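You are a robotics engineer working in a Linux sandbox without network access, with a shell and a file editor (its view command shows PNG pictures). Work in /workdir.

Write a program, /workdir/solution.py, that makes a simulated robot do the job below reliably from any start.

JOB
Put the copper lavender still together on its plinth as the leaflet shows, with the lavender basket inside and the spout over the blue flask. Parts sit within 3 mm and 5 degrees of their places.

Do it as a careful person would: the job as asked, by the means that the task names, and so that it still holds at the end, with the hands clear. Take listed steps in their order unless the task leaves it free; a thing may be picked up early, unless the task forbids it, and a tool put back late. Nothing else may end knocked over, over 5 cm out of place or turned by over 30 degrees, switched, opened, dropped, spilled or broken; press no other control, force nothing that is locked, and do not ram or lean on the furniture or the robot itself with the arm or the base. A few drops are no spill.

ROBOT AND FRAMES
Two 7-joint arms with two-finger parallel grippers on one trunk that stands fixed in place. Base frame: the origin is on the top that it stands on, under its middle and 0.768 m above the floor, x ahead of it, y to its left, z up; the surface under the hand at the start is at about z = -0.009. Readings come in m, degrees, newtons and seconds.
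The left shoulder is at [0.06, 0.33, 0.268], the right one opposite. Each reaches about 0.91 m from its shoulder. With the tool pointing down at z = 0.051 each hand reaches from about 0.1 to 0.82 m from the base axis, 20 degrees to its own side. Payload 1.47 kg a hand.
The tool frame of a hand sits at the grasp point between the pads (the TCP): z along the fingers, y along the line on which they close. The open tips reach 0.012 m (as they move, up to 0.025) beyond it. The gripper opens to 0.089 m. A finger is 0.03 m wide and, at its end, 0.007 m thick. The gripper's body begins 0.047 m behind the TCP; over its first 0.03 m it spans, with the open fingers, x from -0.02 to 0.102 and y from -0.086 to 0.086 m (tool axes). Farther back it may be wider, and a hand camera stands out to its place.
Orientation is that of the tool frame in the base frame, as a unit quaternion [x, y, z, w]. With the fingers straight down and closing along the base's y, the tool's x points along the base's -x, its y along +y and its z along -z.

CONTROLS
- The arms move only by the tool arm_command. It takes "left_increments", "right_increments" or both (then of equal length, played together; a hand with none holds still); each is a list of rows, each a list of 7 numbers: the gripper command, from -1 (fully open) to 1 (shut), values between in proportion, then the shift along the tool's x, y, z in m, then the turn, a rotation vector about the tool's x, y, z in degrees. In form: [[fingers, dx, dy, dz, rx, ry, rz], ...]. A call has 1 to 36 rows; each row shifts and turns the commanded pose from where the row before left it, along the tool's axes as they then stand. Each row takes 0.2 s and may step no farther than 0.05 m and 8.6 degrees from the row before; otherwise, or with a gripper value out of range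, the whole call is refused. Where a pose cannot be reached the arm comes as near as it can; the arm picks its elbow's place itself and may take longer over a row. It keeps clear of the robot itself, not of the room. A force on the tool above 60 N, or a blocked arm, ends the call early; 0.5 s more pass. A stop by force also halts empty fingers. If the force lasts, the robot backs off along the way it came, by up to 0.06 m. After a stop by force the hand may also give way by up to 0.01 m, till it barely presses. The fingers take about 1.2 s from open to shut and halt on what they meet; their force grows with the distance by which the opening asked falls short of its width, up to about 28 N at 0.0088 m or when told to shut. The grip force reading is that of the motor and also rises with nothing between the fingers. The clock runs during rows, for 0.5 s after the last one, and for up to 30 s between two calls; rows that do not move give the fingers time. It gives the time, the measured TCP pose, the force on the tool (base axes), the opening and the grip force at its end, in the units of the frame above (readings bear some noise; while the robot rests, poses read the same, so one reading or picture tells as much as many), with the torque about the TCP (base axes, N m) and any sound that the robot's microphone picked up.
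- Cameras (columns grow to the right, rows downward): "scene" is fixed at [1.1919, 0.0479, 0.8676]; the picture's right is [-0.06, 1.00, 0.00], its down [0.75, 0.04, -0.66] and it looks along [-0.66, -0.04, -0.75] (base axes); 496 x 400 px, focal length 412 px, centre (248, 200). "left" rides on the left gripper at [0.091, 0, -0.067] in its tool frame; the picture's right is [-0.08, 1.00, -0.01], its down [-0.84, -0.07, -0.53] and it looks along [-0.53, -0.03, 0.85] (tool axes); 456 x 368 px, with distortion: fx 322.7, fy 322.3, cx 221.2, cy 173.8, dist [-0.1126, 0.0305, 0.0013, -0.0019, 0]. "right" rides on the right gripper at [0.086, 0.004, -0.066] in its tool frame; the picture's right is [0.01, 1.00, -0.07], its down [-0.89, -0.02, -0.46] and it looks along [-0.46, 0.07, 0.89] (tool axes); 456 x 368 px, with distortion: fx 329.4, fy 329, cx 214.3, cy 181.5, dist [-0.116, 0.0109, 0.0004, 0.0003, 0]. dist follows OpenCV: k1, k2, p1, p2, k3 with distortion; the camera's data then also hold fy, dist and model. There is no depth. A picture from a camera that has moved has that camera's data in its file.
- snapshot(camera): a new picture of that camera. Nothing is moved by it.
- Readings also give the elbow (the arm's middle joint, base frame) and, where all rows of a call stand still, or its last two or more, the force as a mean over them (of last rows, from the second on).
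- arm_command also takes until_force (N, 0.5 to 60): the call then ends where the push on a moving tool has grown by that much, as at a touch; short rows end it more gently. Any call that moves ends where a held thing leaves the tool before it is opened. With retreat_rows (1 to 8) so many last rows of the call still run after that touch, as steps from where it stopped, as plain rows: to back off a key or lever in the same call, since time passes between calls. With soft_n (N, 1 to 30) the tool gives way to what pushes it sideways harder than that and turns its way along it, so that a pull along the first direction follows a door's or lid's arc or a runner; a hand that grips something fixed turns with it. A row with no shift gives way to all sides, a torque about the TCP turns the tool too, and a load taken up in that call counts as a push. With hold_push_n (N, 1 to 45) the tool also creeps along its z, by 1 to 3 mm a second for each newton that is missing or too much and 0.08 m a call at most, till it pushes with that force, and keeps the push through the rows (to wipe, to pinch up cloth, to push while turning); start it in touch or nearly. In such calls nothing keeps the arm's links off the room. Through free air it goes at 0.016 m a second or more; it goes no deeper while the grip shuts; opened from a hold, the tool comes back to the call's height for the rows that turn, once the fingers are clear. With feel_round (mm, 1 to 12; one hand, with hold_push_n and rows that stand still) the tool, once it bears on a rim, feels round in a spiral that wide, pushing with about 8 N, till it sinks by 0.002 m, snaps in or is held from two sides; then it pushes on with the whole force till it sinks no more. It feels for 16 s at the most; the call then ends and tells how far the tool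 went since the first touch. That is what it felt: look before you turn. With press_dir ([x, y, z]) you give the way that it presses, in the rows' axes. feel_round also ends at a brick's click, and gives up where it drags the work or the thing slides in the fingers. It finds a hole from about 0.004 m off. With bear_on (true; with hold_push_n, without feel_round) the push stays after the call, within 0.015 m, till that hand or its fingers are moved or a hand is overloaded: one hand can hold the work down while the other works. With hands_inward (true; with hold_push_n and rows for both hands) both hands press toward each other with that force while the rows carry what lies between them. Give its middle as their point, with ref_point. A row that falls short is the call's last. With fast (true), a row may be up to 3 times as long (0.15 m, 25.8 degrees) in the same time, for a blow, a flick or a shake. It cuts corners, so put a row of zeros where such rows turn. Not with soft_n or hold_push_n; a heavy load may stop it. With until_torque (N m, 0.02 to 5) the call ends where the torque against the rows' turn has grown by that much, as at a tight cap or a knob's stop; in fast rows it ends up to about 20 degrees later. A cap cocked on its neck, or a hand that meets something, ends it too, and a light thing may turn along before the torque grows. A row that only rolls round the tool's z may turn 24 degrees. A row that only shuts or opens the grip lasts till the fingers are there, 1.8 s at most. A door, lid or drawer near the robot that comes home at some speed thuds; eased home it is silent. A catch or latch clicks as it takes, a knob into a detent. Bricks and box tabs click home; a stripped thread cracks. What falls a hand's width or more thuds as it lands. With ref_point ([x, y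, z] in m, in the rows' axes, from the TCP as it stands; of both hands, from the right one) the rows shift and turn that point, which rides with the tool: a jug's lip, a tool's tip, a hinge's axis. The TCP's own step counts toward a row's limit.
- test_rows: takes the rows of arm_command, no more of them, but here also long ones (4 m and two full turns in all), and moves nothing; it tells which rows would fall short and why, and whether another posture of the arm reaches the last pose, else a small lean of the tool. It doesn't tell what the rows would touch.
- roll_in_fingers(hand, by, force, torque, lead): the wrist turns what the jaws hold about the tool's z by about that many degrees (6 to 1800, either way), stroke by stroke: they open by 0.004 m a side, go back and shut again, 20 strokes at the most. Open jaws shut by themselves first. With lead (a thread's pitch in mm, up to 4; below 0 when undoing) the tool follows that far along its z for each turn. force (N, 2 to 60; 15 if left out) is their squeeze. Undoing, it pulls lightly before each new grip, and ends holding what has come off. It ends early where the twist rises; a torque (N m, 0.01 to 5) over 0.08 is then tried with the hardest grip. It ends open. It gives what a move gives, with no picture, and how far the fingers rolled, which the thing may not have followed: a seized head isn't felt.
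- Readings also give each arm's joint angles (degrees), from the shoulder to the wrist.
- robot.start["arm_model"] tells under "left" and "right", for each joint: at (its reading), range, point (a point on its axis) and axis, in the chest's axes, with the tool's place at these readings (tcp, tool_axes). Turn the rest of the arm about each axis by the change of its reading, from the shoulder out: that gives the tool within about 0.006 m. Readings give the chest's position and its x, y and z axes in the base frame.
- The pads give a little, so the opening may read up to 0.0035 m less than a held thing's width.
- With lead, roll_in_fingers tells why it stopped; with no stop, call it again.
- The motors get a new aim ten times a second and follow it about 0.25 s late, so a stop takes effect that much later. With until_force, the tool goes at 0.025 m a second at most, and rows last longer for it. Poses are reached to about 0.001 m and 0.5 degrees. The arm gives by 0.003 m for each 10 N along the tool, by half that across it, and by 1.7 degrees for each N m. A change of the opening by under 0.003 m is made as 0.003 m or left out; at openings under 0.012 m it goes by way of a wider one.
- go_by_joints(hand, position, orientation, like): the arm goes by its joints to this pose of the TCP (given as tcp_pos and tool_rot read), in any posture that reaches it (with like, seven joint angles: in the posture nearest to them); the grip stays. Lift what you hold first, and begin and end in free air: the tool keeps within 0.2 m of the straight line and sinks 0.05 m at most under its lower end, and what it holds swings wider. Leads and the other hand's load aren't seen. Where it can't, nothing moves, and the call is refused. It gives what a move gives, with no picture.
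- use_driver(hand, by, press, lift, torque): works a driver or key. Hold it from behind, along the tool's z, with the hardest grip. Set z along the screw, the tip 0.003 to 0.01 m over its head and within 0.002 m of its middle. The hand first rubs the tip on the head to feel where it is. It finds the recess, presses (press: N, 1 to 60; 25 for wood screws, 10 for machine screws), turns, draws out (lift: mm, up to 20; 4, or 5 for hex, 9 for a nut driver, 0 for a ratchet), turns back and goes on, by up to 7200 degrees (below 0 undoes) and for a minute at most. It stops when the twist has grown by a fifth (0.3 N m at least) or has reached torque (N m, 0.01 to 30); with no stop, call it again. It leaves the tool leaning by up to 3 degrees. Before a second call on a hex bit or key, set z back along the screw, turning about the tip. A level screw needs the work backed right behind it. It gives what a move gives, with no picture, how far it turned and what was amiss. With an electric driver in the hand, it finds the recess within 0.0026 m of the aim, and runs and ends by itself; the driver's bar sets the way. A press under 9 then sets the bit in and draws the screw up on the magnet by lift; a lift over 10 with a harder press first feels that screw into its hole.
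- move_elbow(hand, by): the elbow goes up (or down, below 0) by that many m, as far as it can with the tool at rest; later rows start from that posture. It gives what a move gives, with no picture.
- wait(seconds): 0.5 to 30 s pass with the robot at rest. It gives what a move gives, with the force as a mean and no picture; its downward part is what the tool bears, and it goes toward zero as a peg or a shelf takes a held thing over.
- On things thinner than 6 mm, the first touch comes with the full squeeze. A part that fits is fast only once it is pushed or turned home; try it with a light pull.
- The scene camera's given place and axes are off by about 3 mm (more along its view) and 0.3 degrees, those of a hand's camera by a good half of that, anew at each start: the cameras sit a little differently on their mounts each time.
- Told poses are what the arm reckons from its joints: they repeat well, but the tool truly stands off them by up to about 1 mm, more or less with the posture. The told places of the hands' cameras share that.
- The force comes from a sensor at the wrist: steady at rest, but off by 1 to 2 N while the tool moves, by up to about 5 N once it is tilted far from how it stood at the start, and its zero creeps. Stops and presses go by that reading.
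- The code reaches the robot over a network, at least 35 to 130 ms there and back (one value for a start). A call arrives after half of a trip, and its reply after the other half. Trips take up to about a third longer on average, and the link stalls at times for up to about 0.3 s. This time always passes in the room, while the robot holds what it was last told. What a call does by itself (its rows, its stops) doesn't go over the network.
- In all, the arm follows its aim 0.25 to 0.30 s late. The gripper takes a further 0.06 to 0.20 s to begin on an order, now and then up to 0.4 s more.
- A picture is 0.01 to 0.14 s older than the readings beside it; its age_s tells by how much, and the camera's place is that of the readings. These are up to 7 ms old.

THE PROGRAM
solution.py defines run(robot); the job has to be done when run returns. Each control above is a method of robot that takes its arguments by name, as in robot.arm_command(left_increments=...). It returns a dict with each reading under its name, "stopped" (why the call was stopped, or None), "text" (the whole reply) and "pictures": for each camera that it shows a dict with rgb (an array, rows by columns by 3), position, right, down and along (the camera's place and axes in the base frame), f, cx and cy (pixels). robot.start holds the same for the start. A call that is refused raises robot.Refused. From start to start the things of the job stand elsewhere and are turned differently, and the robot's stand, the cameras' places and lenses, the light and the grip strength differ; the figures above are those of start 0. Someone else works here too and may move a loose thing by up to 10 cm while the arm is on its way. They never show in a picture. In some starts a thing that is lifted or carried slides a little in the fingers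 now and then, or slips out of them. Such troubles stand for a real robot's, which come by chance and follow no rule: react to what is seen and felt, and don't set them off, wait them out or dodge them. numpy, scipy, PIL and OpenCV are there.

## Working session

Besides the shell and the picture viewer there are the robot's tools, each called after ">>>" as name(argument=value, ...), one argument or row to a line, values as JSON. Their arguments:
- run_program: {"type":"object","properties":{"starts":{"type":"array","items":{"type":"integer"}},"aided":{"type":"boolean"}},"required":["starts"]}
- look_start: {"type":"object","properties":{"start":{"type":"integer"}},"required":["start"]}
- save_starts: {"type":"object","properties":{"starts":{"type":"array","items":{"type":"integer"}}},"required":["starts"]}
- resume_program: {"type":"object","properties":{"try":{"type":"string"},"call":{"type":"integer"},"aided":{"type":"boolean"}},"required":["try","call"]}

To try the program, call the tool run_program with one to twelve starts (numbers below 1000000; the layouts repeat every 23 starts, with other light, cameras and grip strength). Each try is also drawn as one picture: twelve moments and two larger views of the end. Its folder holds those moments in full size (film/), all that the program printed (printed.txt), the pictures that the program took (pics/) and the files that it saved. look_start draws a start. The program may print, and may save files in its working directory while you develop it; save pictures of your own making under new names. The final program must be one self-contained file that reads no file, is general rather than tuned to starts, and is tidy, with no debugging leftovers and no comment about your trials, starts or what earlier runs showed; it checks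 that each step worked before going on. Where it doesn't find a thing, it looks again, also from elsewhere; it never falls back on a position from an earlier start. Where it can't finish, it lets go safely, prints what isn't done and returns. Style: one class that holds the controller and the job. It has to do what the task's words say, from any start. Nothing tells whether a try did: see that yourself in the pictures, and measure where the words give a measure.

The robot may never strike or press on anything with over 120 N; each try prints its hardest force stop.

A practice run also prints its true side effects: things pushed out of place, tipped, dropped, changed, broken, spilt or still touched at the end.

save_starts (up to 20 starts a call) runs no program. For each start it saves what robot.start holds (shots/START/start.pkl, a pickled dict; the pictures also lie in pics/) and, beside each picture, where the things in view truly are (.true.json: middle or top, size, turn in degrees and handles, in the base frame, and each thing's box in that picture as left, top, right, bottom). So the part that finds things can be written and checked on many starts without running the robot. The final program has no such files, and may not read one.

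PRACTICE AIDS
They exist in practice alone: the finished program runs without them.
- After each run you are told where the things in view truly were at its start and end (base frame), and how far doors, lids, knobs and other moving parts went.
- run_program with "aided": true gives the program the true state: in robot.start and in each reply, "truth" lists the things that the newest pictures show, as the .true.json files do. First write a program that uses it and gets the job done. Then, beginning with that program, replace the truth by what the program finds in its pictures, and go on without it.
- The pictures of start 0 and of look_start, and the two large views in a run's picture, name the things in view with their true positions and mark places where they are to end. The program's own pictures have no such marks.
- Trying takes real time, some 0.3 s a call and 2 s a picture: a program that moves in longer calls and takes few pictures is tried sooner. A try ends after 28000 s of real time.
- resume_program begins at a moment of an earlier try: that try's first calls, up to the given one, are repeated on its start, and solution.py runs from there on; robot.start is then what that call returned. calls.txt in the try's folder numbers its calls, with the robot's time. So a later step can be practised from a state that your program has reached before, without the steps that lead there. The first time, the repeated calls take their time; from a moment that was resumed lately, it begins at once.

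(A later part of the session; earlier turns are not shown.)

```bash
cd /workdir && cat src/40_class.py
```

```text
class StillBuilder:
    """Drives the robot and does the job."""

    def __init__(self, robot):
        self.robot = robot
        self.reading = robot.start
        chest = frame(self.reading["chest position"], np.array(self.reading["chest axes"]).T)
        self.arms = {hand: arm_from(robot.start["arm_model"][hand], chest, hand) for hand in HANDS}
        self.fingers = dict.fromkeys(HANDS, -1.0)
        self.mount_fix = {camera: np.eye(4) for camera in (*HANDS, "scene")}
        self.mounts = {}
        self.casts = dict.fromkeys(self.mount_fix, np.array([0, -0.1, 4.8]))
        self.paints = dict(PAINTS)
        self.scale = np.ones(2)
        self.poses = {}
        self.last_seen = {}
        self.placed = []
        self.moves = Counter()
        self.shaken = False
        self.held = None

    # ------------------------------------------------------------ controller

    def tool(self, hand):
        return frame(self.reading[hand + "_tcp_pos"],
                     Rotation.from_quat(self.reading[hand + "_tool_rot"]).as_matrix())

    def opening(self, hand):
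        return self.reading[hand + "_gripper_width"]

    def joints(self, hand):
        return np.array(self.reading[hand + "_joint angles"])

    def wrench(self, hand):
        return np.r_[self.reading[hand + "_contact_force"], self.reading[hand + "_moment"]]

    def send(self, hand, rows, **options):
        """Plays rows of shifts and turns; tells whether they were stopped."""
        rows = [[self.fingers[hand], *map(float, row)] for row in rows]
        for first in range(0, len(rows), 36):
            self.reading = self.robot.arm_command(
                **{hand + "_increments": rows[first:first + 36]}, **options)
            self.check_hold()
            if self.reading["stopped"]:
                return True
        return False

    def check_hold(self):
        held = self.held
        if held and ("left the tool" in (self.reading["stopped"] or "")
                     or self.opening(held.hand) < 0.4 * held.width):
            self.poses[held.name] = self.tool(held.hand) @ held.grip
            self.lose(held.name)
            self.held, self.shaken = None, True
            raise Mishap(f"the {held.name} slipped out of the fingers")

    def drive(self, hand, tools, pace=0.04, **options):
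        """Takes the tool through the poses, at most pace a row; tells whether it was stopped."""
        rows, here = [], self.tool(hand)
        for there in tools:
            shift = there[:3, 3] - here[:3, 3]
            rotvec = Rotation.from_matrix(here[:3, :3].T @ there[:3, :3]).as_rotvec(degrees=True)
            count = int(max(np.linalg.norm(shift) / pace, np.linalg.norm(rotvec) / 8.4)) + 1
            for k in range(count):
                axes = here[:3, :3] @ Rotation.from_rotvec(rotvec * k / count, degrees=True).as_matrix()
                rows.append(np.r_[shift @ axes, rotvec] / count)
            here = there
        return self.send(hand, rows, **options)

    def rest(self, hand):
        """Stands still for a moment and gives the mean force and torque."""
        self.send(hand, np.zeros((2, 6)))
        return self.wrench(hand)

    def set_fingers(self, hand, opening):
        self.fingers[hand] = float(np.clip(1 - 2 * opening / FULL_OPENING, -1, 1))

    def settle_at(self, hand, tool):
        """Trims the tool onto a pose close by."""
        for _ in range(4):
            here = self.tool(hand)
            if np.linalg.norm((here - tool)[:3, 3]) < 0.3 * MM and angle_between(here, tool) < 0.25:
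                return
            self.drive(hand, [tool], pace=0.01)

    def go_by_joints(self, hand, tool, joints):
        self.reading = self.robot.go_by_joints(
            hand=hand, position=tool[:3, 3].tolist(), like=joints.tolist(),
            orientation=Rotation.from_matrix(tool[:3, :3]).as_quat().tolist())
        self.check_hold()

    def travel(self, hand, tool):
        """Takes a hand through free air to a pose, clear of all that is known."""
        tools, joints = self.route(hand, tool)
        if self.drive(hand, tools, pace=0.049):
            raise Mishap(f"the {hand} arm was stopped on its way")
        planned_elbow = forward(self.arms[hand], joints)[1][0, 3]
        astray = np.linalg.norm(planned_elbow - self.reading[hand + "_elbow"]) > 0.05
        if astray or not self.arrived(hand, tool):
            try:
                self.go_by_joints(hand, tool, joints)
            except self.robot.Refused:
                pass
        if not self.arrived(hand, tool):
            raise Mishap(f"the {hand} hand did not reach its pose")

    def arrived(self, hand, tool):
        here = self.tool(hand)
        return np.linalg.norm((here - tool)[:3, 3]) < 4 * MM and angle_between(here, tool) < 2

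    def park(self, hand):
        if not self.arrived(hand, parking(hand)):
            self.travel(hand, parking(hand))

    def unwind(self, hand):
        """Raises a hand and brings its arm into the parked posture that all plans start from."""
        self.drive(hand, [self.raised(hand, self.tool(hand), self.joints(hand), 0.36)[0]])
        self.go_by_joints(hand, parking(hand), solve(self.arms[hand], [parking(hand)])[0][0])

    def snapshot(self, camera):
        return self.make_view(camera, self.robot.snapshot(camera=camera)["pictures"][camera])

    # ------------------------------------------------------------ planning

    def points_of(self, name, pose):
        return moved(pose @ self.size_of(name), SKINS[name][0])

    def on_station(self, place):
        """The upright pose at a place given in the station's nominal mm."""
        return self.poses["station"] @ frame(moved(self.size_of("station"), place))

    def table_height(self):
        return self.on_station(BOARD.low)[2, 3]

    def in_station(self, points):
        return moved(inverse(self.poses["station"] @ self.size_of("station")), points)

    def off_board(self, points):
        """How far points lie beyond the board, where things that are not known may stand."""
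        return beyond(BOARD, self.in_station(points)) * MM

    def surroundings(self, hand, without=None, alone=False):
        """What a hand has to keep clear of: the things as points and the robot as balls.

        With alone, the other arm is taken to be parked.
        """
        skipped = (without, self.held and self.held.name)
        points = np.vstack([self.points_of(name, pose) for name, pose in self.poses.items()
                            if name not in skipped])
        other = other_hand(hand)
        fixed = MAST + [(*arm.shoulder[:2], height, 0.07) for arm in self.arms.values()
                        for height in np.arange(0, 0.3, 0.04)]
        tool = parking(other) if alone else self.tool(other)
        joints = solve(self.arms[other], [tool])[0] if alone else self.joints(other)
        balls = np.vstack([fixed, arm_balls(self.arms[other], joints)[0],
                           [*moved(tool, (0.02, 0, -0.07)), 0.12]])
        return SimpleNamespace(tree=cKDTree(points), balls=balls)

    def gaps(self, hand, tools, joints, opening, around, load=None, far=0.04):
        """For each pose, how far the hand, its load and the arm are from anything, up to far."""
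        tools = np.asarray(tools)
        points = hand_skin(round(opening / MM))
        if load is not None:
            points = np.vstack([points, load])
        points = points @ tools[:, :3, :3].transpose(0, 2, 1) + tools[:, None, :3, 3]
        links = arm_balls(self.arms[hand], joints)
        centres, radii = links[..., :3], links[..., 3]
        return np.min(np.broadcast_arrays(
            far, around.tree.query(points, distance_upper_bound=far)[0].min(1),
            points[..., 2].min(1) - self.table_height(),
            ball_gap(points[:, ::5], around.balls).min(1) / 2,
            (around.tree.query(centres, distance_upper_bound=0.12)[0] - radii).min(1) / 2,
            (ball_gap(centres, around.balls) - radii)[:, 6:].min(1) / 2), axis=0)

    def raised(self, hand, tool, joints, height):
        """The pose and joints nearest to these with the TCP at least that high."""
        if tool[2, 3] >= height:
            return tool, joints
        arm = self.arms[hand]
        inward = unit((arm.shoulder - tool[:3, 3]) * [1, 1, 0])
        tools = [frame(UP * (height - tool[2, 3]) + inward * pull) @ tool
                 for pull in sorted(np.arange(-0.2, 0.3, 0.02), key=abs)]
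        solved, reached = solve(arm, tools, joints)
        best = np.argmin(np.where(reached, strain(solved) + 0.3 * np.arange(len(tools)), np.inf))
        return (tools[best], solved[best]) if reached[best] else (tool, joints)

    def leg(self, hand, start, end):
        """Poses a row apart between two (pose, joints), on a straight line if the arm can."""
        arm, (here, first), (there, last) = self.arms[hand], start, end
        pace, spin = (0.03, 7.0) if self.held else (0.042, 8.0)
        curve_poses = forward(arm, np.linspace(first, last, 9))[0]
        turned = sum(map(angle_between, curve_poses, curve_poses[1:]))
        count = int(max(np.linalg.norm((there - here)[:3, 3]) / pace, turned / spin)) + 1
        joints = np.linspace(first, last, count + 1)[1:]
        tools = forward(arm, joints)[0]
        tools[-1] = there
        straight = tools.copy()
        straight[:, :3, 3] = np.linspace(here[:3, 3], there[:3, 3], count + 1)[1:]
        solved, reached = solve(arm, straight, joints)
        return (straight, solved) if reached.all() else (tools, joints)

    def route(self, hand, tool):
        """The lowest clear way to a pose, and the joints at its end."""
        (joints,), (reached,) = solve(self.arms[hand], [tool])
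        if not reached:
            raise Mishap(f"a pose is out of the {hand} hand's reach")
        start, end = (self.tool(hand), self.joints(hand)), (tool, joints)
        around, load = self.surroundings(hand), None
        opening = max(self.opening(hand), (1 - self.fingers[hand]) * FULL_OPENING / 2)
        if self.held and self.held.hand == hand:
            load = self.points_of(self.held.name, self.held.grip)[::3]
        ends = np.array([start[0], tool])
        end_gaps = self.gaps(hand, ends, [start[1], joints], opening, around, load)
        best = (-np.inf, None)
        for height in np.arange(ends[:, 2, 3].min(), 0.52, 0.035):
            stops = [start, self.raised(hand, *start, height), self.raised(hand, *end, height), end]
            legs = [self.leg(hand, a, b) for a, b in zip(stops, stops[1:]) if a[0] is not b[0]]
            tools, postures = (np.concatenate(column) for column in zip(*legs))
            from_ends = np.linalg.norm(tools[:, None, :3, 3] - ends[:, :3, 3], axis=2)
            wanted = np.minimum((end_gaps + 0.15 * from_ends - 0.004).min(1), 0.022)
            margin = np.min(self.gaps(hand, tools, postures, opening, around, load, 0.025) - wanted)
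            best = max(best, (margin, tools), key=lambda option: option[0])
            if margin > 0:
                break
        if best[0] < -0.015:
            raise Mishap(f"no clear way was found for the {hand} hand")
        return best[1], joints

    def look(self, target, distance, lean, hands=HANDS, unlike=(), along=None):
        """A picture of a point from a hand.

        It is taken from another side than the views in unlike and, if along is given, as
        nearly along that level line as can be.
        """
        stances = grid(np.arange(0, 360, 20), lean + np.array([-30, -15, 0, 15]), (1, 1.25, 1.6))
        options = []
        for hand in hands:
            tools = np.array([hand_attitude(heading, tip) for heading, tip, _ in stances])
            cameras = tools @ self.mounts[hand]
            sights = cameras[:, :3, 2]
            eyes = target - distance * stances[:, 2:] * sights
            tools[:, :3, 3] = eyes - cameras[:, :3, 3]
            joints, reached = solve(self.arms[hand], tools)
            cost = (strain(joints) + np.abs(stances[:, 1] - lean) / 25 + 4 * stances[:, 2]
                    + np.abs(joints - self.joints(hand)).max(1) / 150)
            for view in unlike:
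                likeness = sights @ unit(target - view.pose[:3, 3])
                cost += np.maximum(45 - np.degrees(np.arccos(likeness.clip(-1, 1))), 0) / 8
            if along is not None:
                cost -= 6 * np.abs(sights @ along).clip(0, 0.75)
            cost += 1.5 * (not self.arrived(other_hand(hand), parking(other_hand(hand))))
            lowest = np.where(self.off_board(tools[:, :3, 3]) > 0.03, 0.21, 0.15)
            options += [(cost[k], hand, tools[k], joints[k], eyes[k])
                        for k in np.flatnonzero(reached & (tools[:, 2, 3] > lowest))]
        around = {hand: self.surroundings(hand, alone=not self.held) for hand in hands}
        for _, hand, tool, joints, eye in sorted(options, key=lambda option: option[0]):
            sight = np.linspace(eye, target + 0.075 * unit(eye - target), 12)
            if (around[hand].tree.query(sight)[0].min() > 0.01
                    and self.gaps(hand, [tool], joints, FULL_OPENING, around[hand])[0] > 0.025):
                if not self.held:
                    self.park(other_hand(hand))
                self.set_fingers(hand, FULL_OPENING)
                self.travel(hand, tool)
                self.rest(hand)
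                return self.snapshot(hand)
        raise Mishap("no place was found to look from")

    def grasps_of(self, name):
        """All grasps of a part: the tool's pose in the part's frame, the widths and a cost."""
        wide, high = self.scale * MM
        for family in PARTS[name].grips:
            width = family.width * wide
            opening = min(width + family.spare * MM, FULL_OPENING)
            boxes = hand_boxes(opening)
            leans = np.r_[0:25:5, 30:family.lean + 1:10, family.lean]
            leans = np.unique(np.outer(leans[leans <= family.lean], (-1, 1)))
            for yaw, lean, side in grid(family.yaws or np.arange(0, 360, 15), leans,
                                        (-1, 1) if family.at[1] else (1,)):
                sine, cosine = np.sin(np.radians(lean)), np.cos(np.radians(lean))
                lacking = family.floor - (family.height - family.depth * cosine - 15.5 * abs(sine))
                aside = np.clip(lacking / max(abs(sine), 1e-6), 0, 8) * np.sign(lean)
                height = family.height + max(lacking - abs(aside * sine), 0)
                tool = (frame((family.at[0] * wide, 0, height * high)) @ hand_attitude(yaw, lean)
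                        @ frame((-aside * MM, side * family.at[1] * wide,
                                 family.depth * MM - finger_tip(width))))
                own = self.points_of(name, inverse(tool))[::4, None]
                if not np.any(np.all((own > boxes[:, 0] - 2 * MM) & (own < boxes[:, 1] + 2 * MM), 2)):
                    yield SimpleNamespace(tool=tool, width=width, wide=opening,
                                          cost=family.cost + abs(lean) / 15 + abs(aside) / 6)

    def choose_grasp(self, name, goals, sink):
        """The best hand, grasp and goal to take a part from where it is to one of the goals."""
        grasps = list(self.grasps_of(name))
        offsets = np.array([grasp.tool for grasp in grasps])
        picks, puts = self.poses[name] @ offsets, np.array(goals) @ offsets[:, None]
        cameras = picks[:, :3] @ [0.12, 0, -0.05, 1]
        overhang = (cameras[:, 2] < 0.2) * np.maximum(self.off_board(cameras) - 0.03, 0)
        options = []
        for hand in HANDS:
            cost = (np.array([grasp.cost for grasp in grasps]) + 25 * overhang
                    + self.reach_cost(hand, picks) + self.reach_cost(hand, lifted(picks, 0.03))
                    + 0.3 * self.reach_cost(hand, backed(picks, APPROACH)))
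            usable = np.flatnonzero(np.isfinite(cost))
            if len(usable):
                cost = (cost[usable, None] + self.reach_cost(hand, puts[usable])
                        + self.reach_cost(hand, lifted(puts[usable], sink + HOVER)))
                options += [(cost[i, k], hand, usable[i], k) for i, k in np.argwhere(np.isfinite(cost))]
        around = {hand: self.surroundings(hand, without=name, alone=True) for hand in HANDS}
        known = {}

        def crowding(hand, tool, opening):
            key = (hand, round(opening, 3), *tool[:3].round(3).flat)
            if key not in known:
                tools = [tool, backed(tool, 0.03), backed(tool, APPROACH)]
                gap = self.gaps(hand, tools, solve(self.arms[hand], tools)[0], opening,
                                around[hand], far=0.02)
                known[key] = np.sum(0.02 / gap - 1) / 1.5 if gap.min() > 2.5 * MM else np.inf
            return known[key]

        best = SimpleNamespace(cost=np.inf)
        for cost, hand, i, k in sorted(options):
            if cost > best.cost or len(known) > (250 if best.cost < np.inf else 2500):
                break
            cost += crowding(hand, picks[i], grasps[i].wide)
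            if cost < best.cost:
                cost += crowding(hand, puts[i, k], grasps[i].width + RELEASE)
            if cost < best.cost:
                best = SimpleNamespace(cost=cost, hand=hand, grasp=grasps[i], goal=goals[k], sink=sink)
        return best

    def reach_cost(self, hand, tools):
        """The arm's strain at each of an array of poses; infinite where it does not reach."""
        flat = tools.reshape(-1, 4, 4)
        _, first, back = np.unique(flat.round(4) + 0.0, axis=0, return_index=True, return_inverse=True)
        joints, reached = solve(self.arms[hand], flat[first])
        return np.where(reached, strain(joints) / 2, np.inf)[back].reshape(tools.shape[:-2])

    def free_spots(self, name):
        """A few handy spots on the board with room to set a part down."""
        spots = self.ground(grid(np.arange(-380, 381, 20), np.arange(-160, 71, 20), [0]))
        things = np.vstack([self.points_of(other, pose) for other, pose in self.poses.items() if other != name])
        standing = things[things[:, 2] > self.poses["station"][2, 3] + 5 * MM]
        room = cKDTree(standing[:, :2]).query(spots[:, :2])[0] - np.abs(SKINS[name][0][:, 0]).max() * MM
        cost = (np.linalg.norm(spots - self.place_of(name)[:3, 3], axis=1) - 4 * room.clip(max=0.06)
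                + 0.5 * np.linalg.norm(spots - self.poses[name][:3, 3], axis=1))
        chosen = []
        for k in np.argsort(cost):
            if room[k] > 0.015 and all(np.linalg.norm(spots[k] - spot) > 0.09 for spot in chosen):
                chosen.append(spots[k])
        return chosen[:5]

    def plan_aside(self, name):
        """A move that sets a part down on the board, as nearly upright as one grasp allows."""
        if name == "pipe":
            return self.choose_grasp(name, [self.on_station(PIPE_REST)], PARTS[name].sink * MM)
        spots = self.free_spots(name)
        for tilt in (0, 25, 88):
            goals = []
            for yaw in range(0, 360, 30):
                attitude = turn("z", yaw) @ turn("y", tilt)
                foot = [*self.middle(name, attitude)[:2], self.points_of(name, attitude)[:, 2].min()]
                goals += [frame(spot - foot) @ attitude for spot in spots]
            plan = self.choose_grasp(name, goals, 0)
            if plan.cost < np.inf:
                break
        return plan

    def plan_move(self, name):
        """The move that takes a part to its seat or, where that is awkward, somewhere handier."""
        goal = self.aim_for(name)
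        goals = [goal @ turn("z", yaw) for yaw in ([0] if name in KEYED else range(0, 360, 15))]
        plan = self.choose_grasp(name, goals, PARTS[name].sink * MM * self.scale[1])
        if plan.cost > 9 or tilt_of(self.poses[name]) > 35:
            aside = self.plan_aside(name)
            if aside.cost < plan.cost + (10 if tilt_of(self.poses[name]) > 35 else -6):
                plan = aside
        return plan
```

```bash
cd /workdir && cat src/41_seeing.py src/42_finding.py
```

```text
    # ------------------------------------------------------------ seeing

    def make_view(self, camera, picture):
        axes = np.array([picture["right"], picture["down"], picture["along"]]).T
        told = frame(picture["position"], Rotation.from_matrix(axes).as_matrix())
        rgb = picture["rgb"]
        return SimpleNamespace(
            camera=camera, told=told, pose=told @ self.mount_fix[camera],
            focal=np.array([picture["f"], picture.get("fy", picture["f"])]),
            centre=np.array([picture["cx"], picture["cy"]]) - 0.5,
            dist=picture.get("dist", np.zeros(5)), size=np.array(rgb.shape[1::-1]),
            edges=edge_field(rgb), colours=log_colours(rgb), paints=None, slack=np.zeros(3),
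            hands=[(self.tool(hand), self.opening(hand)) for hand in HANDS])

    def size_of(self, name):
        """The matrix that takes a model's nominal mm to metres."""
        wide, high = (1, 1) if name == "leaflet" else self.scale
        return np.diag([wide * MM, wide * MM, high * MM, 1])

    def unhidden(self, view, points, poses):
        """Which points are in the picture and not behind a hand or one of the posed things."""
        eye = view.pose[:3, 3]
        shown = in_frame(view, project(view, points))
        for hand, (tool, opening) in zip(HANDS, view.hands):
            boxes = hand_boxes(opening)[3 if hand == view.camera else 0:]
            local, local_eye = moved(inverse(tool), points), moved(inverse(tool), eye)
            enter, leave = ray_span(boxes[:, None, 0] - MM, boxes[:, None, 1] + MM,
                                    local, local_eye - local)
            shown &= ~np.any(enter < np.minimum(leave, 1), 0)
        for name, pose in poses.items():
            back = inverse(pose @ self.size_of(name))
            shown[shown] = ~hidden_by(SHAPES[name], moved(back, points[shown]), moved(back, eye))
        return shown

    def seen_outline(self, view, name, poses, pieces=None):
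        """The visible outline of a thing as points and tangents in its own model."""
        model = poses[name] @ self.size_of(name)
        eye = moved(inverse(model), view.pose[:3, 3])
        step = 3 * np.linalg.norm(eye - [0, 0, 40]) / view.focal[0]
        points, tangents, outward = outline(pieces or SHAPES[name], eye, step)
        shown = self.unhidden(view, moved(model, points + 0.7 * outward), poses)
        shown &= np.abs(np.sum(tangents * unit(eye - points), 1)) < 0.95
        return points[shown], tangents[shown]

    def drawn(self, view, name, pose, points, tangents):
        """An outline's points in the base frame, their pixels and their normals in the picture."""
        model = pose @ self.size_of(name)
        places = moved(model, points)
        pixels = project(view, places)
        ahead = unit(project(view, moved(model, points + 0.1 * tangents)) - pixels)
        return places, pixels, ahead[:, ::-1] * [1, -1]

    def fit(self, views, guesses, spreads=(4, 2.5, 1.5, 1, 0.8), anchors=(), slack=0.3 * MM,
            calibrate=False):
        """Lays the outlines of things on the edges of several pictures at once.

        guesses maps a name to (pose, doubt), doubt being the 6 x 6 covariance of a shift and
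        a turn about the thing's middle. Anchors are things that stay where they are known to
        be, and each camera may stand off its place by about slack. With calibrate, the size of
        the kit and the cameras' mounts are fitted too.
        """
        poses = {**self.poses, **{name: pose for name, (pose, _) in guesses.items()}}
        blocks = {name: doubt for name, (_, doubt) in guesses.items()}
        blocks.update({k: np.eye(3) * slack ** 2 for k in range(len(views))})
        if calibrate:
            blocks["scale"] = np.eye(2) * 0.04 ** 2
            for camera in {view.camera for view in views}:
                loose = 2 if camera == "scene" else 1
                blocks[camera] = doubt_of(1.5 * loose, 2 * loose, 0.2 * loose, 0.2 * loose)
        ends = np.cumsum([len(block) for block in blocks.values()])
        slot = {key: slice(end - len(block), end) for (key, block), end in zip(blocks.items(), ends)}
        prior, total = np.zeros((ends[-1], ends[-1])), np.zeros(ends[-1])
        for key, block in blocks.items():
            prior[slot[key], slot[key]] = inverse(block)

        def place_cameras():
            for k, view in enumerate(views):
                view.slack = total[slot[k]].copy()
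                view.pose = frame(view.slack) @ view.told @ self.mount_fix[view.camera]

        place_cameras()
        for stage, spread in enumerate(spreads):
            if stage % 2 == 0:
                lines = {(k, name): self.seen_outline(view, name, poses)
                         for k, view in enumerate(views) for name in (*guesses, *anchors)}
            for _ in range(3):
                stiffness, pull = prior.copy(), -prior @ total
                for (k, name), (points, tangents) in lines.items():
                    if len(points) < 5:
                        continue
                    view, pose = views[k], poses[name]
                    places, pixels, normals = self.drawn(view, name, pose, points, tangents)
                    offset, trust = nearest_edges(view, pixels, normals, spread)
                    nudged = project(view, places + 1e-5 * np.eye(3)[:, None])
                    rate = np.sum((nudged - pixels) * normals, 2).T / 1e-5
                    rows = np.zeros((len(points), len(total)))
                    rows[:, slot[k]] = -rate
                    if name in guesses:
                        lever = places - self.middle(name, pose)
                        rows[:, slot[name]] = np.hstack([rate, np.cross(lever, rate)])
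                    if calibrate:
                        stretch = (rate @ pose[:3, :3]) * points * MM
                        rows[:, slot["scale"]] = stretch @ [[1, 0], [1, 0], [0, 1]]
                        twist, axes = np.cross(places - view.pose[:3, 3], rate), view.pose[:3, :3]
                        rows[:, slot[view.camera]] = -np.hstack([rate @ axes, twist @ axes])
                    weighted = rows.T * trust / spread ** 2
                    stiffness += weighted @ rows
                    pull += weighted @ offset
                step = np.linalg.solve(stiffness, pull)
                total += step
                for name in guesses:
                    shift, rotvec = step[slot[name]].reshape(2, 3)
                    pivot = self.middle(name, poses[name])
                    poses[name] = frame(shift) @ turn_about(pivot, rotvec) @ poses[name]
                if calibrate:
                    self.scale = self.scale + step[slot["scale"]]
                    for camera in {view.camera for view in views}:
                        shift, rotvec = step[slot[camera]].reshape(2, 3)
                        self.mount_fix[camera] @= frame(shift) @ turn_about(np.zeros(3), rotvec)
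                place_cameras()
        return {name: poses[name] for name in guesses}

    def middle(self, name, pose):
        return moved(pose @ self.size_of(name), [0, 0, HEIGHT[name] / 2])

    # ------------------------------------------------------------ finding

    def spot_station(self, views):
        """A first pose for the station, from the cool board lying on the warm table."""
        cell, ticks = 0.005, np.arange(-1.0, 1.3, 0.005)
        plan = grid(ticks, ticks, [0.005]).reshape(len(ticks), len(ticks), 3)
        warming = np.zeros((*plan.shape[:2], 2), np.float32)
        for view in views:
            warmth = cv2.GaussianBlur(sample(view.colours[..., 0], project(view, plan)), (0, 0), 1.5)
            slope = np.dstack(np.gradient(warmth))
            seen = self.unhidden(view, plan.reshape(-1, 3), {}).reshape(plan.shape[:2])
            seen = cv2.erode(np.uint8(seen), np.ones((9, 9), np.uint8))[..., None]
            warming += seen * slope / (np.linalg.norm(slope, axis=2, keepdims=True) + 0.04)
        warming = cv2.GaussianBlur(warming, (0, 0), 1.5)
        local = grid(*[np.arange(-105, 106) * cell / MM] * 2, [0])
        best = (-np.inf, None)
        for yaw in range(0, 360, 3):
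            places = moved(turn("z", -yaw), local)
            warm = np.float32((beyond(BOARD, places) > 0) | (beyond(PLINTH, places) < 0))
            match = sum(cv2.filter2D(warming[..., axis], -1, kernel)
                        for axis, kernel in enumerate(np.gradient(warm.reshape(211, 211))))
            if match.max() > best[0]:
                best = (match.max(), frame(plan.reshape(-1, 3)[match.argmax()]) @ turn("z", yaw))
        return best[1]

    def learn_colours(self, views):
        """Takes each camera's colour cast from the board, and the colour of the table."""
        places = grid(np.arange(-480, 481, 10), np.arange(-260, 165, 10), [0])
        off = beyond(BOARD, places)
        points = moved(self.poses["station"] @ self.size_of("station"), places)

        def colours(view, chosen):
            shown = self.unhidden(view, points[chosen], self.poses)
            return sample(view.colours, project(view, points[chosen]))[shown]

        for camera in {view.camera for view in views}:
            board = [colours(view, off < -15) for view in views if view.camera == camera]
            self.casts[camera] = np.median(np.vstack([*board, self.casts[camera]]), 0)
        table = np.vstack([colours(view, off > 20) - self.casts[view.camera] for view in views])
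        mean = np.median(table, 0)
        self.paints["table"] = (mean, 1.5 * np.median(np.abs(table - mean), 0) + 0.03)

    def paint_at(self, view, points, paints):
        """How well the picture shows the expected paints at rows of points."""
        if view.paints is None:
            view.paints = paint_shares(view.colours - self.casts[view.camera], self.paints)
        pixels, shares = project(view, points), np.zeros(points.shape[:-1])
        for paint in set(paints):
            shares[:, paints == paint] = sample(view.paints[paint], pixels[:, paints == paint])
        return shares.mean(1)

    def likeness(self, name, views, poses, count=90):
        """For each pose, the share of the thing's paints seen within its outline and around it."""
        inner, paints, outer = (column[:count] for column in probes(name))
        models = np.asarray(poses) @ self.size_of(name)
        middles = models[:, :3] @ [0, 0, HEIGHT[name] / 2, 1]
        shares, counts = np.zeros((2, len(models))), np.zeros(len(models))
        for view in views:
            shown = self.unhidden(view, middles, {})
            counts += shown
            for share, points in zip(shares, (inner, outer)) if shown.any() else ():
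                places = points @ models[shown, :3, :3].transpose(0, 2, 1) + models[shown, None, :3, 3]
                share[shown] += self.paint_at(view, places, paints)
        return shares / (counts + 0.3)

    def ground(self, places):
        """The points of table, board or plinth at places given in the station's nominal mm."""
        places = np.array(places, float)
        places[:, 2] = np.select([beyond(PLINTH, places) < 0, beyond(BOARD, places) < 0],
                                 [DECK_Z, 0], BOARD.low[2])
        return moved(self.poses["station"] @ self.size_of("station"), places)

    def likely_spots(self, name, views, near):
        """The spots on or about the board above which the pictures show a thing's colour."""
        if name == "leaflet":
            return self.ground(grid(np.arange(-600, 601, 12), np.arange(150, 500, 12), [0]))
        spots = self.ground(grid(np.arange(-650, 651, 7), np.arange(-320, 450, 7), [0]))
        if near is not None:
            spots = spots[np.linalg.norm((spots - near)[:, :2], axis=1) < 0.16]
        shares, counts = np.zeros((2, len(spots)))
        points = spots[:, None] + grid((-12, 0, 12), (-12, 0, 12), (8, 35)) * MM * (
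            (4, 4, 1) if name in ("fire ring", "pipe") else (2, 2, 1) if name == "coil" else 1)
        for view in views:
            shown = self.unhidden(view, spots + 0.02 * UP, {})
            counts += shown
            if shown.any():
                shares[shown] += self.paint_at(view, points[shown], np.full(18, SHAPES[name][0].paint))
        return spots[np.argsort(-shares / (counts + 0.3))[:4000 if name == "pipe" else 1500]]

    def candidates(self, name, views, spots, upset):
        """The few poses over the spots at which the pictures' colours best fit a thing."""
        taken = [self.middle(other, pose) for other, pose in self.poses.items()
                 if other in PARTS and other not in (name, "pipe")]
        found = []
        for attitude in attitudes(name, upset):
            attitude = frame(axes=self.poses["station"][:3, :3]) @ attitude
            foot = [*self.middle(name, attitude)[:2], self.points_of(name, attitude)[:, 2].min()]
            poses = np.tile(attitude, (len(spots), 1, 1))
            poses[:, :3, 3] = spots - foot
            for count, kept in ((10, 300), (30, 80), (90, 40)):
                within, around = self.likeness(name, views, poses, count)
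                merit = within - around * (0.8 if count > 10 else 0.3)
                order = np.argsort(-merit)[:kept]
                poses, merit = poses[order], merit[order]
            found += zip(merit, poses)
        chosen = []
        for _, pose in sorted(found, key=lambda option: -option[0]):
            middle = self.middle(name, pose)
            close = [other for other in chosen if np.linalg.norm(middle - self.middle(name, other)) < 0.03]
            if (len(close) < 6 and all(angle_between(pose, other) > 25 for other in close)
                    and all(np.linalg.norm((middle - other)[:2]) > 0.03 for other in taken)):
                chosen.append(pose)
            if len(chosen) == (12 if upset else 6):
                break
        return chosen

    def agreement(self, name, views, pose, pieces=None, spread=0.7):
        """How well each visible point of a thing's outline lies on an edge."""
        shares = [np.zeros(1)]
        for view in views:
            lines = self.seen_outline(view, name, {**self.poses, name: pose}, pieces)
            if len(lines[0]):
                shares.append(on_edges(view, *self.drawn(view, name, pose, *lines)[1:], spread))
        return np.concatenate(shares)

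    def spun(self, name, views, pose, span=180):
        """A round part's pose, turned about its axis until its pointer lies on edges."""
        return max((pose @ turn("z", yaw) for yaw in np.arange(-span, span, min(4, span / 12))),
                   key=lambda spun: np.sum(self.agreement(name, views, spun, [POINTERS[name]], 1.2) - 0.2))

    def match(self, name, views, pose, doubt, spin=0, **options):
        """Fits a thing from a guess. Quality runs from 0 to 1; evidence grows with the outline."""
        views = [view for view in views if in_frame(view, project(view, self.middle(name, pose)), -20)]
        pose = self.fit(views, {name: (pose, doubt)}, (6, 4, 2.5, 1.5, 1, 0.7), **options)[name]
        if spin and name in POINTERS:
            pose = self.spun(name, views, pose, spin)
            pose = self.fit(views, {name: (pose, doubt_of(2, 2, 2, 0.5))}, (1, 0.7), **options)[name]
        shares = self.agreement(name, views, pose) * min(1, self.likeness(name, views, [pose])[0, 0] / 0.2)
        fineness = sum(view.focal[0] / np.linalg.norm((view.pose - pose)[:3, 3]) for view in views)
        return SimpleNamespace(pose=pose, quality=shares.sum() / (len(shares) + 5),
                               evidence=np.sum(shares - POOR_MATCH) / (fineness + 300))

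    def search(self, name, views, near=None):
        """The best match for a thing in any attitude: anywhere, or else near a point."""
        spots = self.likely_spots(name, views, near)
        guesses = self.candidates(name, views, spots, True)
        if name in PARTS:
            guesses += self.candidates(name, views, spots, False) + [self.place_of(name)]
        if name == "pipe":
            guesses.append(self.on_station(PIPE_REST))

        def merit(match):
            points = self.points_of(name, match.pose)[::5]
            below = self.ground(self.in_station(points))
            sunk = np.mean(points[:, 2] < below[:, 2] - 6 * MM) > 0.01 and name in PARTS
            upright = 1.4 if tilt_of(match.pose) < 35 else 1
            return -1 if sunk else max(match.evidence, 1e-5) * match.quality * upright

        best = max((self.match(name, views, pose, doubt_of(6, 3, 12, 12)) for pose in guesses), key=merit)
        return self.match(name, views, best.pose, doubt_of(3, 2, 3, 3), spin=180)
```

```bash
cd /workdir && cat src/43_track.py src/45_job.py; cat dev/hooks.py
```

```text
    # ------------------------------------------------------------ keeping track

    def find_station(self, views):
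        """Finds the board with the plinth, looking from above as well if need be."""
        for hand in (*HANDS, None):
            self.scale, self.mount_fix = np.ones(2), {camera: np.eye(4) for camera in self.mount_fix}
            guess = (self.spot_station(views), doubt_of(15, 6, 0.01, 3))
            self.poses = self.fit(views, {"station": guess}, (8, 5, 3, 2, 1.5, 1), calibrate=True)
            if self.agreement("station", views, self.poses["station"]).mean() > POOR_MATCH:
                return
            if hand:
                above = frame((0.55, 0, 0.42)) @ hand_attitude(180, -30)
                self.go_by_joints(hand, above, solve(self.arms[hand], [above])[0][0])
                views.append(self.snapshot(hand))
                self.unwind(hand)
        self.poses = {}
        raise Mishap("the plinth was not found")

    def sweep(self):
        """Pictures of the whole board from above."""
        views = []
        for side in (-1, 1):
            for x, y in ((380, 30), (330, -150), (120, -110)):
                views.append(self.look(self.on_station((side * x, y, 0))[:3, 3], 0.4, -25))
        self.park(views[-1].camera)
        return views + [self.snapshot("scene")]

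    def survey(self):
        """Finds everything, and measures the kit's size and how the cameras sit."""
        views = [self.make_view(*shown) for shown in self.robot.start["pictures"].items()]
        for hand in HANDS:
            self.unwind(hand)
            self.mounts[hand] = inverse(self.tool(hand)) @ self.snapshot(hand).told
        views.append(self.snapshot("scene"))
        self.find_station(views)
        self.learn_colours(views)
        self.take_stock(views, ["leaflet"])
        views = self.sweep()
        self.calibrate(views, ["station"])
        self.learn_colours(views)
        self.take_stock(views, SEARCH_ORDER)
        for hand in HANDS:
            close = []
            for x, lean in ((-20, -30), (-60, 0), (0, 15)):
                close.append(self.look(self.on_station((x, 0, 40))[:3, 3], 0.25, lean, [hand], close))
            views += close
        self.calibrate(views, ["station"])
        self.calibrate(views, [name for name in self.poses if name != "leaflet"], (1.5, 1, 0.7, 0.6))

    def calibrate(self, views, names, spreads=(6, 4, 2.5, 1.5, 1, 0.7)):
        guesses = {name: (self.poses[name], doubt_of(4, 4, 2 if name in PARTS else 0.01, 1)) for name in names}
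        self.poses.update(self.fit(views, guesses, spreads, calibrate=True))

    def lose(self, name):
        if name in self.poses:
            self.last_seen[name] = self.middle(name, self.poses.pop(name))

    def take_stock(self, views, names, near=None):
        for name in names:
            self.lose(name)
            match = self.search(name, views, near)
            if match.quality > POOR_MATCH:
                self.poses[name] = match.pose

    def notice_moves(self, view):
        """Forgets the loose parts that a picture no longer shows in their places."""
        for name in [name for name in PARTS if name in self.poses and name not in self.placed]:
            inner, paints, _ = probes(name)
            points = moved(self.poses[name] @ self.size_of(name), inner)
            shown = self.unhidden(view, points, {other: pose for other, pose in self.poses.items()
                                                 if other != name})
            if shown.mean() > 0.6 and self.paint_at(view, points[None, shown], paints[shown])[0] < 0.1:
                if self.agreement(name, [view], self.poses[name], spread=2).mean() < POOR_MATCH:
                    self.lose(name)

    def seek(self, name, widely):
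        """Looks for a part about where it was last seen and then, if widely, everywhere."""
        if name in self.last_seen:
            near = self.ground(self.in_station([self.last_seen[name]]))[0]
            views = [self.look(near, 0.36, -25)]
            views.append(self.look(near, 0.36, 0, unlike=views))
            self.take_stock(views, [name], near)
            del self.last_seen[name]
        if widely and name not in self.poses:
            self.take_stock(self.sweep(), [other for other in SEARCH_ORDER if other not in self.placed])

    def inspect(self, name):
        """Measures a part's pose from close by; tells whether it is there."""
        pose = self.poses[name]
        target = self.middle(name, pose)
        views = [self.look(target, 0.2, -25 if target[2] < 0.08 else -5)]
        for lean in (10, 0) if name in KEYED else (10,):
            views.append(self.look(target, 0.2, lean, unlike=views,
                                   along=pose[:3, 1] if name == "pipe" else None))
        options = dict(anchors=["station"], slack=0.5 * MM)
        match = self.match(name, views, pose, doubt_of(4, 3, 6, 6), spin=180, **options)
        if match.quality < FAIR_MATCH:
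            match = max(match, self.search(name, views, target), key=lambda option: option.quality)
        if match.quality < (POOR_MATCH + FAIR_MATCH) / 2:
            self.lose(name)
            return False
        pose = match.pose
        ground = self.ground(self.in_station([pose[:3, 3]]))[0]
        if name != "pipe" and tilt_of(pose) < 5 and ground[2] < self.on_station((0, 0, 1))[2, 3]:
            standing = frame(ground) @ turn("z", yaw_of(pose))
            if abs(pose[2, 3] - ground[2]) < 3 * MM:
                pose = self.fit(views, {name: (standing, doubt_of(2, 0.2, 0.01, 1))}, **options)[name]
        if name not in KEYED:
            pose = pose @ turn("z", np.degrees(np.arctan2(pose[2, 1], pose[2, 0])))
        self.poses[name] = pose
        self.notice_moves(views[-1])
        return name in self.poses

    def locate(self, name):
        """Finds a part's exact pose, wherever it has got to."""
        for attempt in range(4):
            if attempt == 2:
                self.last_seen.pop(name, None)
            if name not in self.poses:
                self.seek(name, widely=True)
            if name in self.poses and self.inspect(name):
                return
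        raise Mishap(f"the {name} was not found")

    def place_of(self, name):
        return self.on_station(PARTS[name].place)

    def misfit(self, name):
        """How far a part is from its place, as a share of what the job allows."""
        pose, place = self.poses[name], self.place_of(name)
        shift = np.linalg.norm(self.middle(name, pose) - self.middle(name, place))
        angle = angle_between(pose, place) if name in KEYED else tilt_of(pose)
        return max(shift / ALLOWED_SHIFT, angle / ALLOWED_ANGLE)

    def check_still(self):
        """Looks over what has been built, and strikes off the parts that are out of place."""
        views = []
        for x in (FIRE_X, FLASK_X - 40, 0):
            views.append(self.look(self.on_station((x, 0, 110))[:3, 3], 0.3, 20, unlike=views))
        for name in list(self.placed):
            pose = self.poses[name]
            if len(self.agreement(name, views, pose)) < 40:
                continue
            match = self.match(name, views, pose, doubt_of(2, 1, 2, 2), anchors=["station"], slack=0.5 * MM)
            shift = np.linalg.norm(self.middle(name, match.pose) - self.middle(name, pose))
            if match.quality < POOR_MATCH or shift > 2 * MM or angle_between(match.pose, pose) > 3:
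                if not self.inspect(name) or self.misfit(name) > 1:
                    self.placed.remove(name)
        self.shaken = False

    # ------------------------------------------------------------ handling

    def aim_for(self, name):
        """A part's place, shifted towards where the parts that take it really stand."""
        def mouth(below):
            return moved(self.poses[below] @ self.size_of(below), [0, 0, HEIGHT[below]])

        place, below = self.place_of(name), PARTS[name].on
        if name == "pipe":
            neck, cup = mouth("dome"), mouth("coil")
            yaw = np.degrees(np.arctan2(*(cup - neck)[1::-1]))
            return frame([*(neck + cup)[:2] / 2, place[2, 3]]) @ turn("z", yaw)
        if below != "station":
            place[:2, 3] += 0.5 * (mouth(below)[:2] - place[:2, 3])
        return place

    def pick(self, name, hand, grasp):
        """Takes a part and lifts it clear, looking at it once more on the way in."""
        self.park(other_hand(hand))
        self.set_fingers(hand, grasp.wide)
        self.travel(hand, backed(self.poses[name] @ grasp.tool, APPROACH))
        self.rest(hand)
        view, known = self.snapshot(hand), len(self.poses)
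        match = self.match(name, [view], self.poses[name], doubt_of(3, 0.05, 0.01, 0.01), slack=1e-5)
        if match.quality < POOR_MATCH or np.linalg.norm((match.pose - self.poses[name])[:3, 3]) > 4 * MM:
            raise Mishap(f"the {name} is no longer where it was")
        self.notice_moves(view)
        if len(self.poses) < known:
            raise Mishap(f"something near the {name} is no longer where it was")
        pose = self.poses[name] if name == "pipe" else match.pose
        if self.lower(hand, pose @ grasp.tool, 8, pace=0.005) > 2 * MM:
            raise Mishap(f"the hand met something on its way to the {name}")
        self.settle_at(hand, pose @ grasp.tool)
        self.set_fingers(hand, 0)
        self.rest(hand)
        if abs(self.opening(hand) - grasp.width) > 4.5 * MM:
            self.let_go(hand, grasp.wide)
            raise Mishap(f"the fingers did not close on the {name} as they should")
        in_seat = np.linalg.norm((pose - self.place_of(name))[:2, 3]) < 0.02
        depth = PARTS[name].sink * MM if in_seat or name == "pipe" else 0
        self.held = SimpleNamespace(name=name, hand=hand, width=self.opening(hand), origin=pose,
                                    depth=depth, grip=inverse(grasp.tool))
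        self.drive(hand, [lifted(self.tool(hand), max(depth + HOVER, 0.03))], pace=0.008)
        self.see_held()

    def see_held(self, views=()):
        """Measures how the load sits in the fingers, and gives the hand's picture."""
        held = self.held
        self.rest(held.hand)
        tool, own = self.tool(held.hand), self.snapshot(held.hand)
        views = [own, *views] + ([self.snapshot("scene")] if held.name == "pipe" else [])
        spin = 6 if held.name in POINTERS else 0.3
        axes = np.kron(np.eye(2), tool[:3, :3])
        doubt = axes @ np.diag(np.r_[np.array([1, 0.4, 1.5]) * MM, np.radians([0.5, 1.5, spin])] ** 2) @ axes.T
        guesses = [tool @ frame((0, 0, slide * MM)) @ turn("y", pitch) @ held.grip
                   for slide, pitch in ((0, 0), (6, 0), (0, -12), (0, 12), (0, -28), (0, 28))]
        best = None
        for guess in guesses:
            match = self.match(held.name, views, guess, doubt, spin=15, slack=1e-5)
            if not best or match.quality > best.quality + 0.05:
                best = match
            if best.quality > FAIR_MATCH + 0.1:
                break
        if best.quality > POOR_MATCH:
            held.grip = inverse(tool) @ best.pose
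        self.poses[held.name] = tool @ held.grip
        return own

    def lower(self, hand, tool, force, pace):
        """Feels its way to a pose; gives how far from it the tool is held up."""
        left = np.linalg.norm((self.tool(hand) - tool)[:3, 3])
        for _ in range(5):
            stopped = self.drive(hand, [tool], pace=pace, until_force=force)
            before, left = left, np.linalg.norm((self.tool(hand) - tool)[:3, 3])
            if not stopped or before - left < 0.7 * MM:
                break
        return left

    def put(self, goal, sink):
        """Sets the load down at a goal, which it enters by sink, and lets go once it bears."""
        held = self.held
        hand, overshoot = held.hand, 6 * MM
        self.travel(hand, lifted(goal, sink + HOVER) @ inverse(held.grip))
        for attempt, nudge in enumerate(NUDGES):
            view = self.see_held(self.side_view() if attempt == 1 else ())
            self.fit([view], {}, (2.5, 1.5, 1, 0.7), anchors=["station", *self.placed], slack=0.4 * MM)
            tool = frame((np.r_[nudge, 0] * MM - view.slack) * [1, 1, 0]) @ goal @ inverse(held.grip)
            self.settle_at(hand, lifted(tool, sink + 5 * MM))
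            above = lifted(tool, min(sink + 5 * MM, 8 * MM))
            if (self.lower(hand, above, 5, pace=0.003) < 2 * MM
                    and self.lower(hand, lifted(tool, -overshoot), 5, pace=0.002) < overshoot + 2.5 * MM):
                self.poses[held.name] = self.tool(hand) @ held.grip
                self.let_go(hand, held.width + RELEASE)
                return
            self.drive(hand, [lifted(tool, sink + HOVER)], pace=0.008)
        raise Mishap(f"the {held.name} did not go down into its seat")

    def side_view(self):
        """A picture of the load from the free hand, if that finds a place to look from."""
        pose = self.tool(self.held.hand) @ self.held.grip
        free = other_hand(self.held.hand)
        try:
            view = self.look(pose[:3, 3] + 0.02 * UP, 0.28, 30, [free], along=self.tool(self.held.hand)[:3, 1])
        except Mishap:
            if not self.held:
                raise
            return []
        self.park(free)
        return [view]

    def let_go(self, hand, opening):
        self.held = None
        self.set_fingers(hand, opening)
        self.rest(hand)
        self.drive(hand, [backed(self.tool(hand), 0.05)], pace=0.012)

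    def recover(self):
        """Puts back what is held and draws the hands back from whatever they are near."""
        try:
            if self.held:
                self.put(self.held.origin, self.held.depth)
        except Mishap:
            if self.held:
                name, hand = self.held.name, self.held.hand
                self.held, self.shaken = None, True
                self.lose(name)
                self.lower(hand, lifted(self.tool(hand), -self.tool(hand)[2, 3]), 5, pace=0.004)
                self.let_go(hand, self.opening(hand) + RELEASE)
        self.reading = self.robot.wait(seconds=1.5)
        for hand in HANDS:
            tool = backed(self.tool(hand), 0.04)
            if tool[2, 3] < 0.3 and solve(self.arms[hand], [tool], self.joints(hand))[1][0]:
                self.drive(hand, [tool], pace=0.012)

    # ------------------------------------------------------------ the job

    def advance(self, name):
        """One step with the next part: ticks it off if it is in place, else moves it on."""
        self.locate(name)
        tries = self.moves[name]
        if self.misfit(name) < min(0.75 + 0.1 * tries, 1):
            self.placed.append(name)
            return
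        later = list(PARTS)[list(PARTS).index(name) + 1:]
        on_top = [other for other in later if other in self.placed and name != "flask"
                  and (other == "pipe" or PARTS[other].place[0] == PARTS[name].place[0])]
        for other in [other for other in self.last_seen if other not in self.poses]:
            self.seek(other, widely=False)
        if on_top:
            name = on_top[-1]
            self.placed.remove(name)
        plan = self.plan_aside(name) if on_top else self.plan_move(name)
        if plan.cost == np.inf:
            raise Mishap(f"no way was found to take hold of the {name}")
        self.pick(name, plan.hand, plan.grasp)
        self.put(plan.goal, plan.sink)
        self.moves[name] += 1

    def build(self):
        """Puts the parts on in the leaflet's order until all are seen to be in place."""
        self.survey()
        steps = Counter()
        while len(self.placed) < len(PARTS) or self.shaken:
            name = next((name for name in PARTS if name not in self.placed), "last check")
            steps[name] += 1
            if steps[name] > 12:
                raise Mishap(f"too many tries were needed for the {name}")
            try:
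                if self.shaken and self.placed:
                    self.check_still()
                else:
                    self.advance(name)
                    self.shaken = len(self.placed) == len(PARTS)
            except Mishap as mishap:
                print(f"Trying again: {mishap}.")
                self.recover()

    def work(self):
        try:
            self.build()
        except (Mishap, self.robot.Refused) as trouble:
            missing = ", ".join(name for name in PARTS if name not in self.placed) or "the last check"
            print(f"Giving up: {trouble}. Not done: {missing}.")
            self.recover()
        for hand in HANDS if self.poses else ():
            try:
                self.park(hand)
            except Mishap as mishap:
                print(f"Not parked: {mishap}.")


def run(robot):
    StillBuilder(robot).work()


# ---- development hooks
import pickle as _pk, time as _tm, traceback as _tb
np.set_printoptions(precision=1,suppress=True,linewidth=170)
_NAMES={'spirit burner':'burner','iron fire ring':'fire ring','copper boiler':'boiler','copper column':'column','lavender basket':'basket','onion dome':'dome','blue essence flask':'flask','cooling pot':'cooling pot','cooling coil':'coil','swan neck pipe':'pipe','still plinth':'station','leaflet':'leaflet'}
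def _log(*a):
    with open('log.txt','a') as f: print(*a,file=f)
_T={}; _TAG=['']
def _tpose(n):
    t=_T[n]; P=frame(t['centre'])@turn('z',t['yaw'])
    if n=='leaflet': return P@frame([0,-t['size'][1]/2,-t['size'][2]/2])@turn('x',-LEAFLET_LEAN)
    return P@frame([-(t['size'][0]-t['size'][1])/2 if n=='cooling pot' else 0,0,-t['size'][2]/2])
def _upd(r):
    for t in r.get('truth') or []:
        if t['name'] in _NAMES: _T[_NAMES[t['name']]]=t
def _err(self,n,P):
    if n not in _T: return ''
    t=_T[n]; c=moved(P@self.size_of(n),[22.27 if n=='cooling pot' else 0,0,HEIGHT[n]/2])
    return f"err {(c-t['centre'])*1000} tilt {tilt_of(P):.1f}/{t['tilt']}"+(f" dyaw {(yaw_of(P)-t['yaw']+180)%360-180:.1f}" if n=='station' or n in KEYED else '')
def _snapshot(self,camera):
    r=self.robot.snapshot(camera=camera); _upd(r); p=r['pictures'][camera]
    rec=dict(tag=_TAG[-1],camera=camera,pic=dict(p,rgb=cv2.imencode('.png',p['rgb'],[cv2.IMWRITE_PNG_COMPRESSION,1])[1]),truth=dict(_T),reading={k:v for k,v in self.reading.items() if k not in('pictures','truth','text')},
      poses=dict(self.poses),scale=self.scale.copy(),fix={k:v.copy() for k,v in self.mount_fix.items()},held=self.held and dict(vars(self.held)),placed=list(self.placed))
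    with open('views.pkl','ab') as f: _pk.dump(rec,f)
    self._n=getattr(self,'_n',-1)+1
    return self.make_view(camera,p)
StillBuilder.snapshot=_snapshot
def _wrap(name,after=None):
    if not hasattr(StillBuilder,name): return
    f=getattr(StillBuilder,name)
    def g(self,*a,**k):
        _TAG.append(name+':'+(a[0] if a and isinstance(a[0],str) else self.held.name if self.held else '')); t0=_tm.process_time()
        try: r=f(self,*a,**k)
        finally: tag=_TAG.pop()
        s=after and after(self,r,*a)
        if s is not None: _log(f"[{self.reading['time']:.0f}s v{getattr(self,'_n',0)} cpu{_tm.process_time()-t0:.1f}] {tag} {s}")
        return r
    setattr(StillBuilder,name,g)
def _off(self,n):
    if n not in self.poses: return ' LOST'
    d=inverse(self.place_of(n))@self.poses[n]
    return _err(self,n,self.poses[n])+(f" off {d[:3,3]*1000} tilt {tilt_of(d):.1f} yaw {yaw_of(d):.1f} misfit {self.misfit(n):.2f}" if np.linalg.norm(d[:3,3])<0.03 else f" at {np.int32(self.poses[n][:3,3]*1000)} tilt {tilt_of(self.poses[n]):.1f}")
_Q=[]
_wrap('match',lambda s,r,*a:_Q.append(r.quality))
def _q():
    s=f" q {max(_Q,default=0):.2f}/{len(_Q)}"; _Q.clear(); return s
_wrap('inspect',lambda s,r,n,*a:_off(s,n)+_q())
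_wrap('seek',lambda s,r,n,*a:_off(s,n)+_q())
_wrap('check_still',lambda s,r:f"{s.placed} {np.round(np.array(_Q)*100)}"+_q())
_wrap('see_held',lambda s,r,*a:_err(s,s.held.name,s.tool(s.held.hand)@s.held.grip)+f" grip {s.held.grip[:3,3]*1000} {Rotation.from_matrix(FINGERS_DOWN[:3,:3]@s.held.grip[:3,:3]).as_euler('zyx',degrees=True)} w {s.opening(s.held.hand)*1000:.1f}"+f" q {np.round(np.array(_Q)*100)}"+_q()[:0])
_wrap('survey',lambda s,r:_err(s,'station',s.poses['station'])+f" scale {s.scale*100} missing {[n for n in SEARCH_ORDER if n not in s.poses]}"+_q()[:0])
_wrap('choose_grasp',lambda s,r,n,g,*a:f"goals {len(g)} cost {r.cost:.1f}"+(f" {r.hand} lean {180-tilt_of(r.grasp.tool):.0f} w {r.grasp.width*1000:.1f} grip {inverse(r.grasp.tool)[:3,3]*1000}" if r.cost<1e9 else ''))
_wrap('lower',lambda s,r,*a:f"{r*1000:.1f}" if r>0.0015 else None)
for _n in('put','pick','sweep','side_view','recover'): _wrap(_n)
_wrap('work',lambda s,r:f"placed {len(s.placed)}")
_mi=Mishap.__init__
def _mishap(self,*a): _mi(self,*a); _log('   MISHAP',_TAG,*a)
Mishap.__init__=_mishap
```

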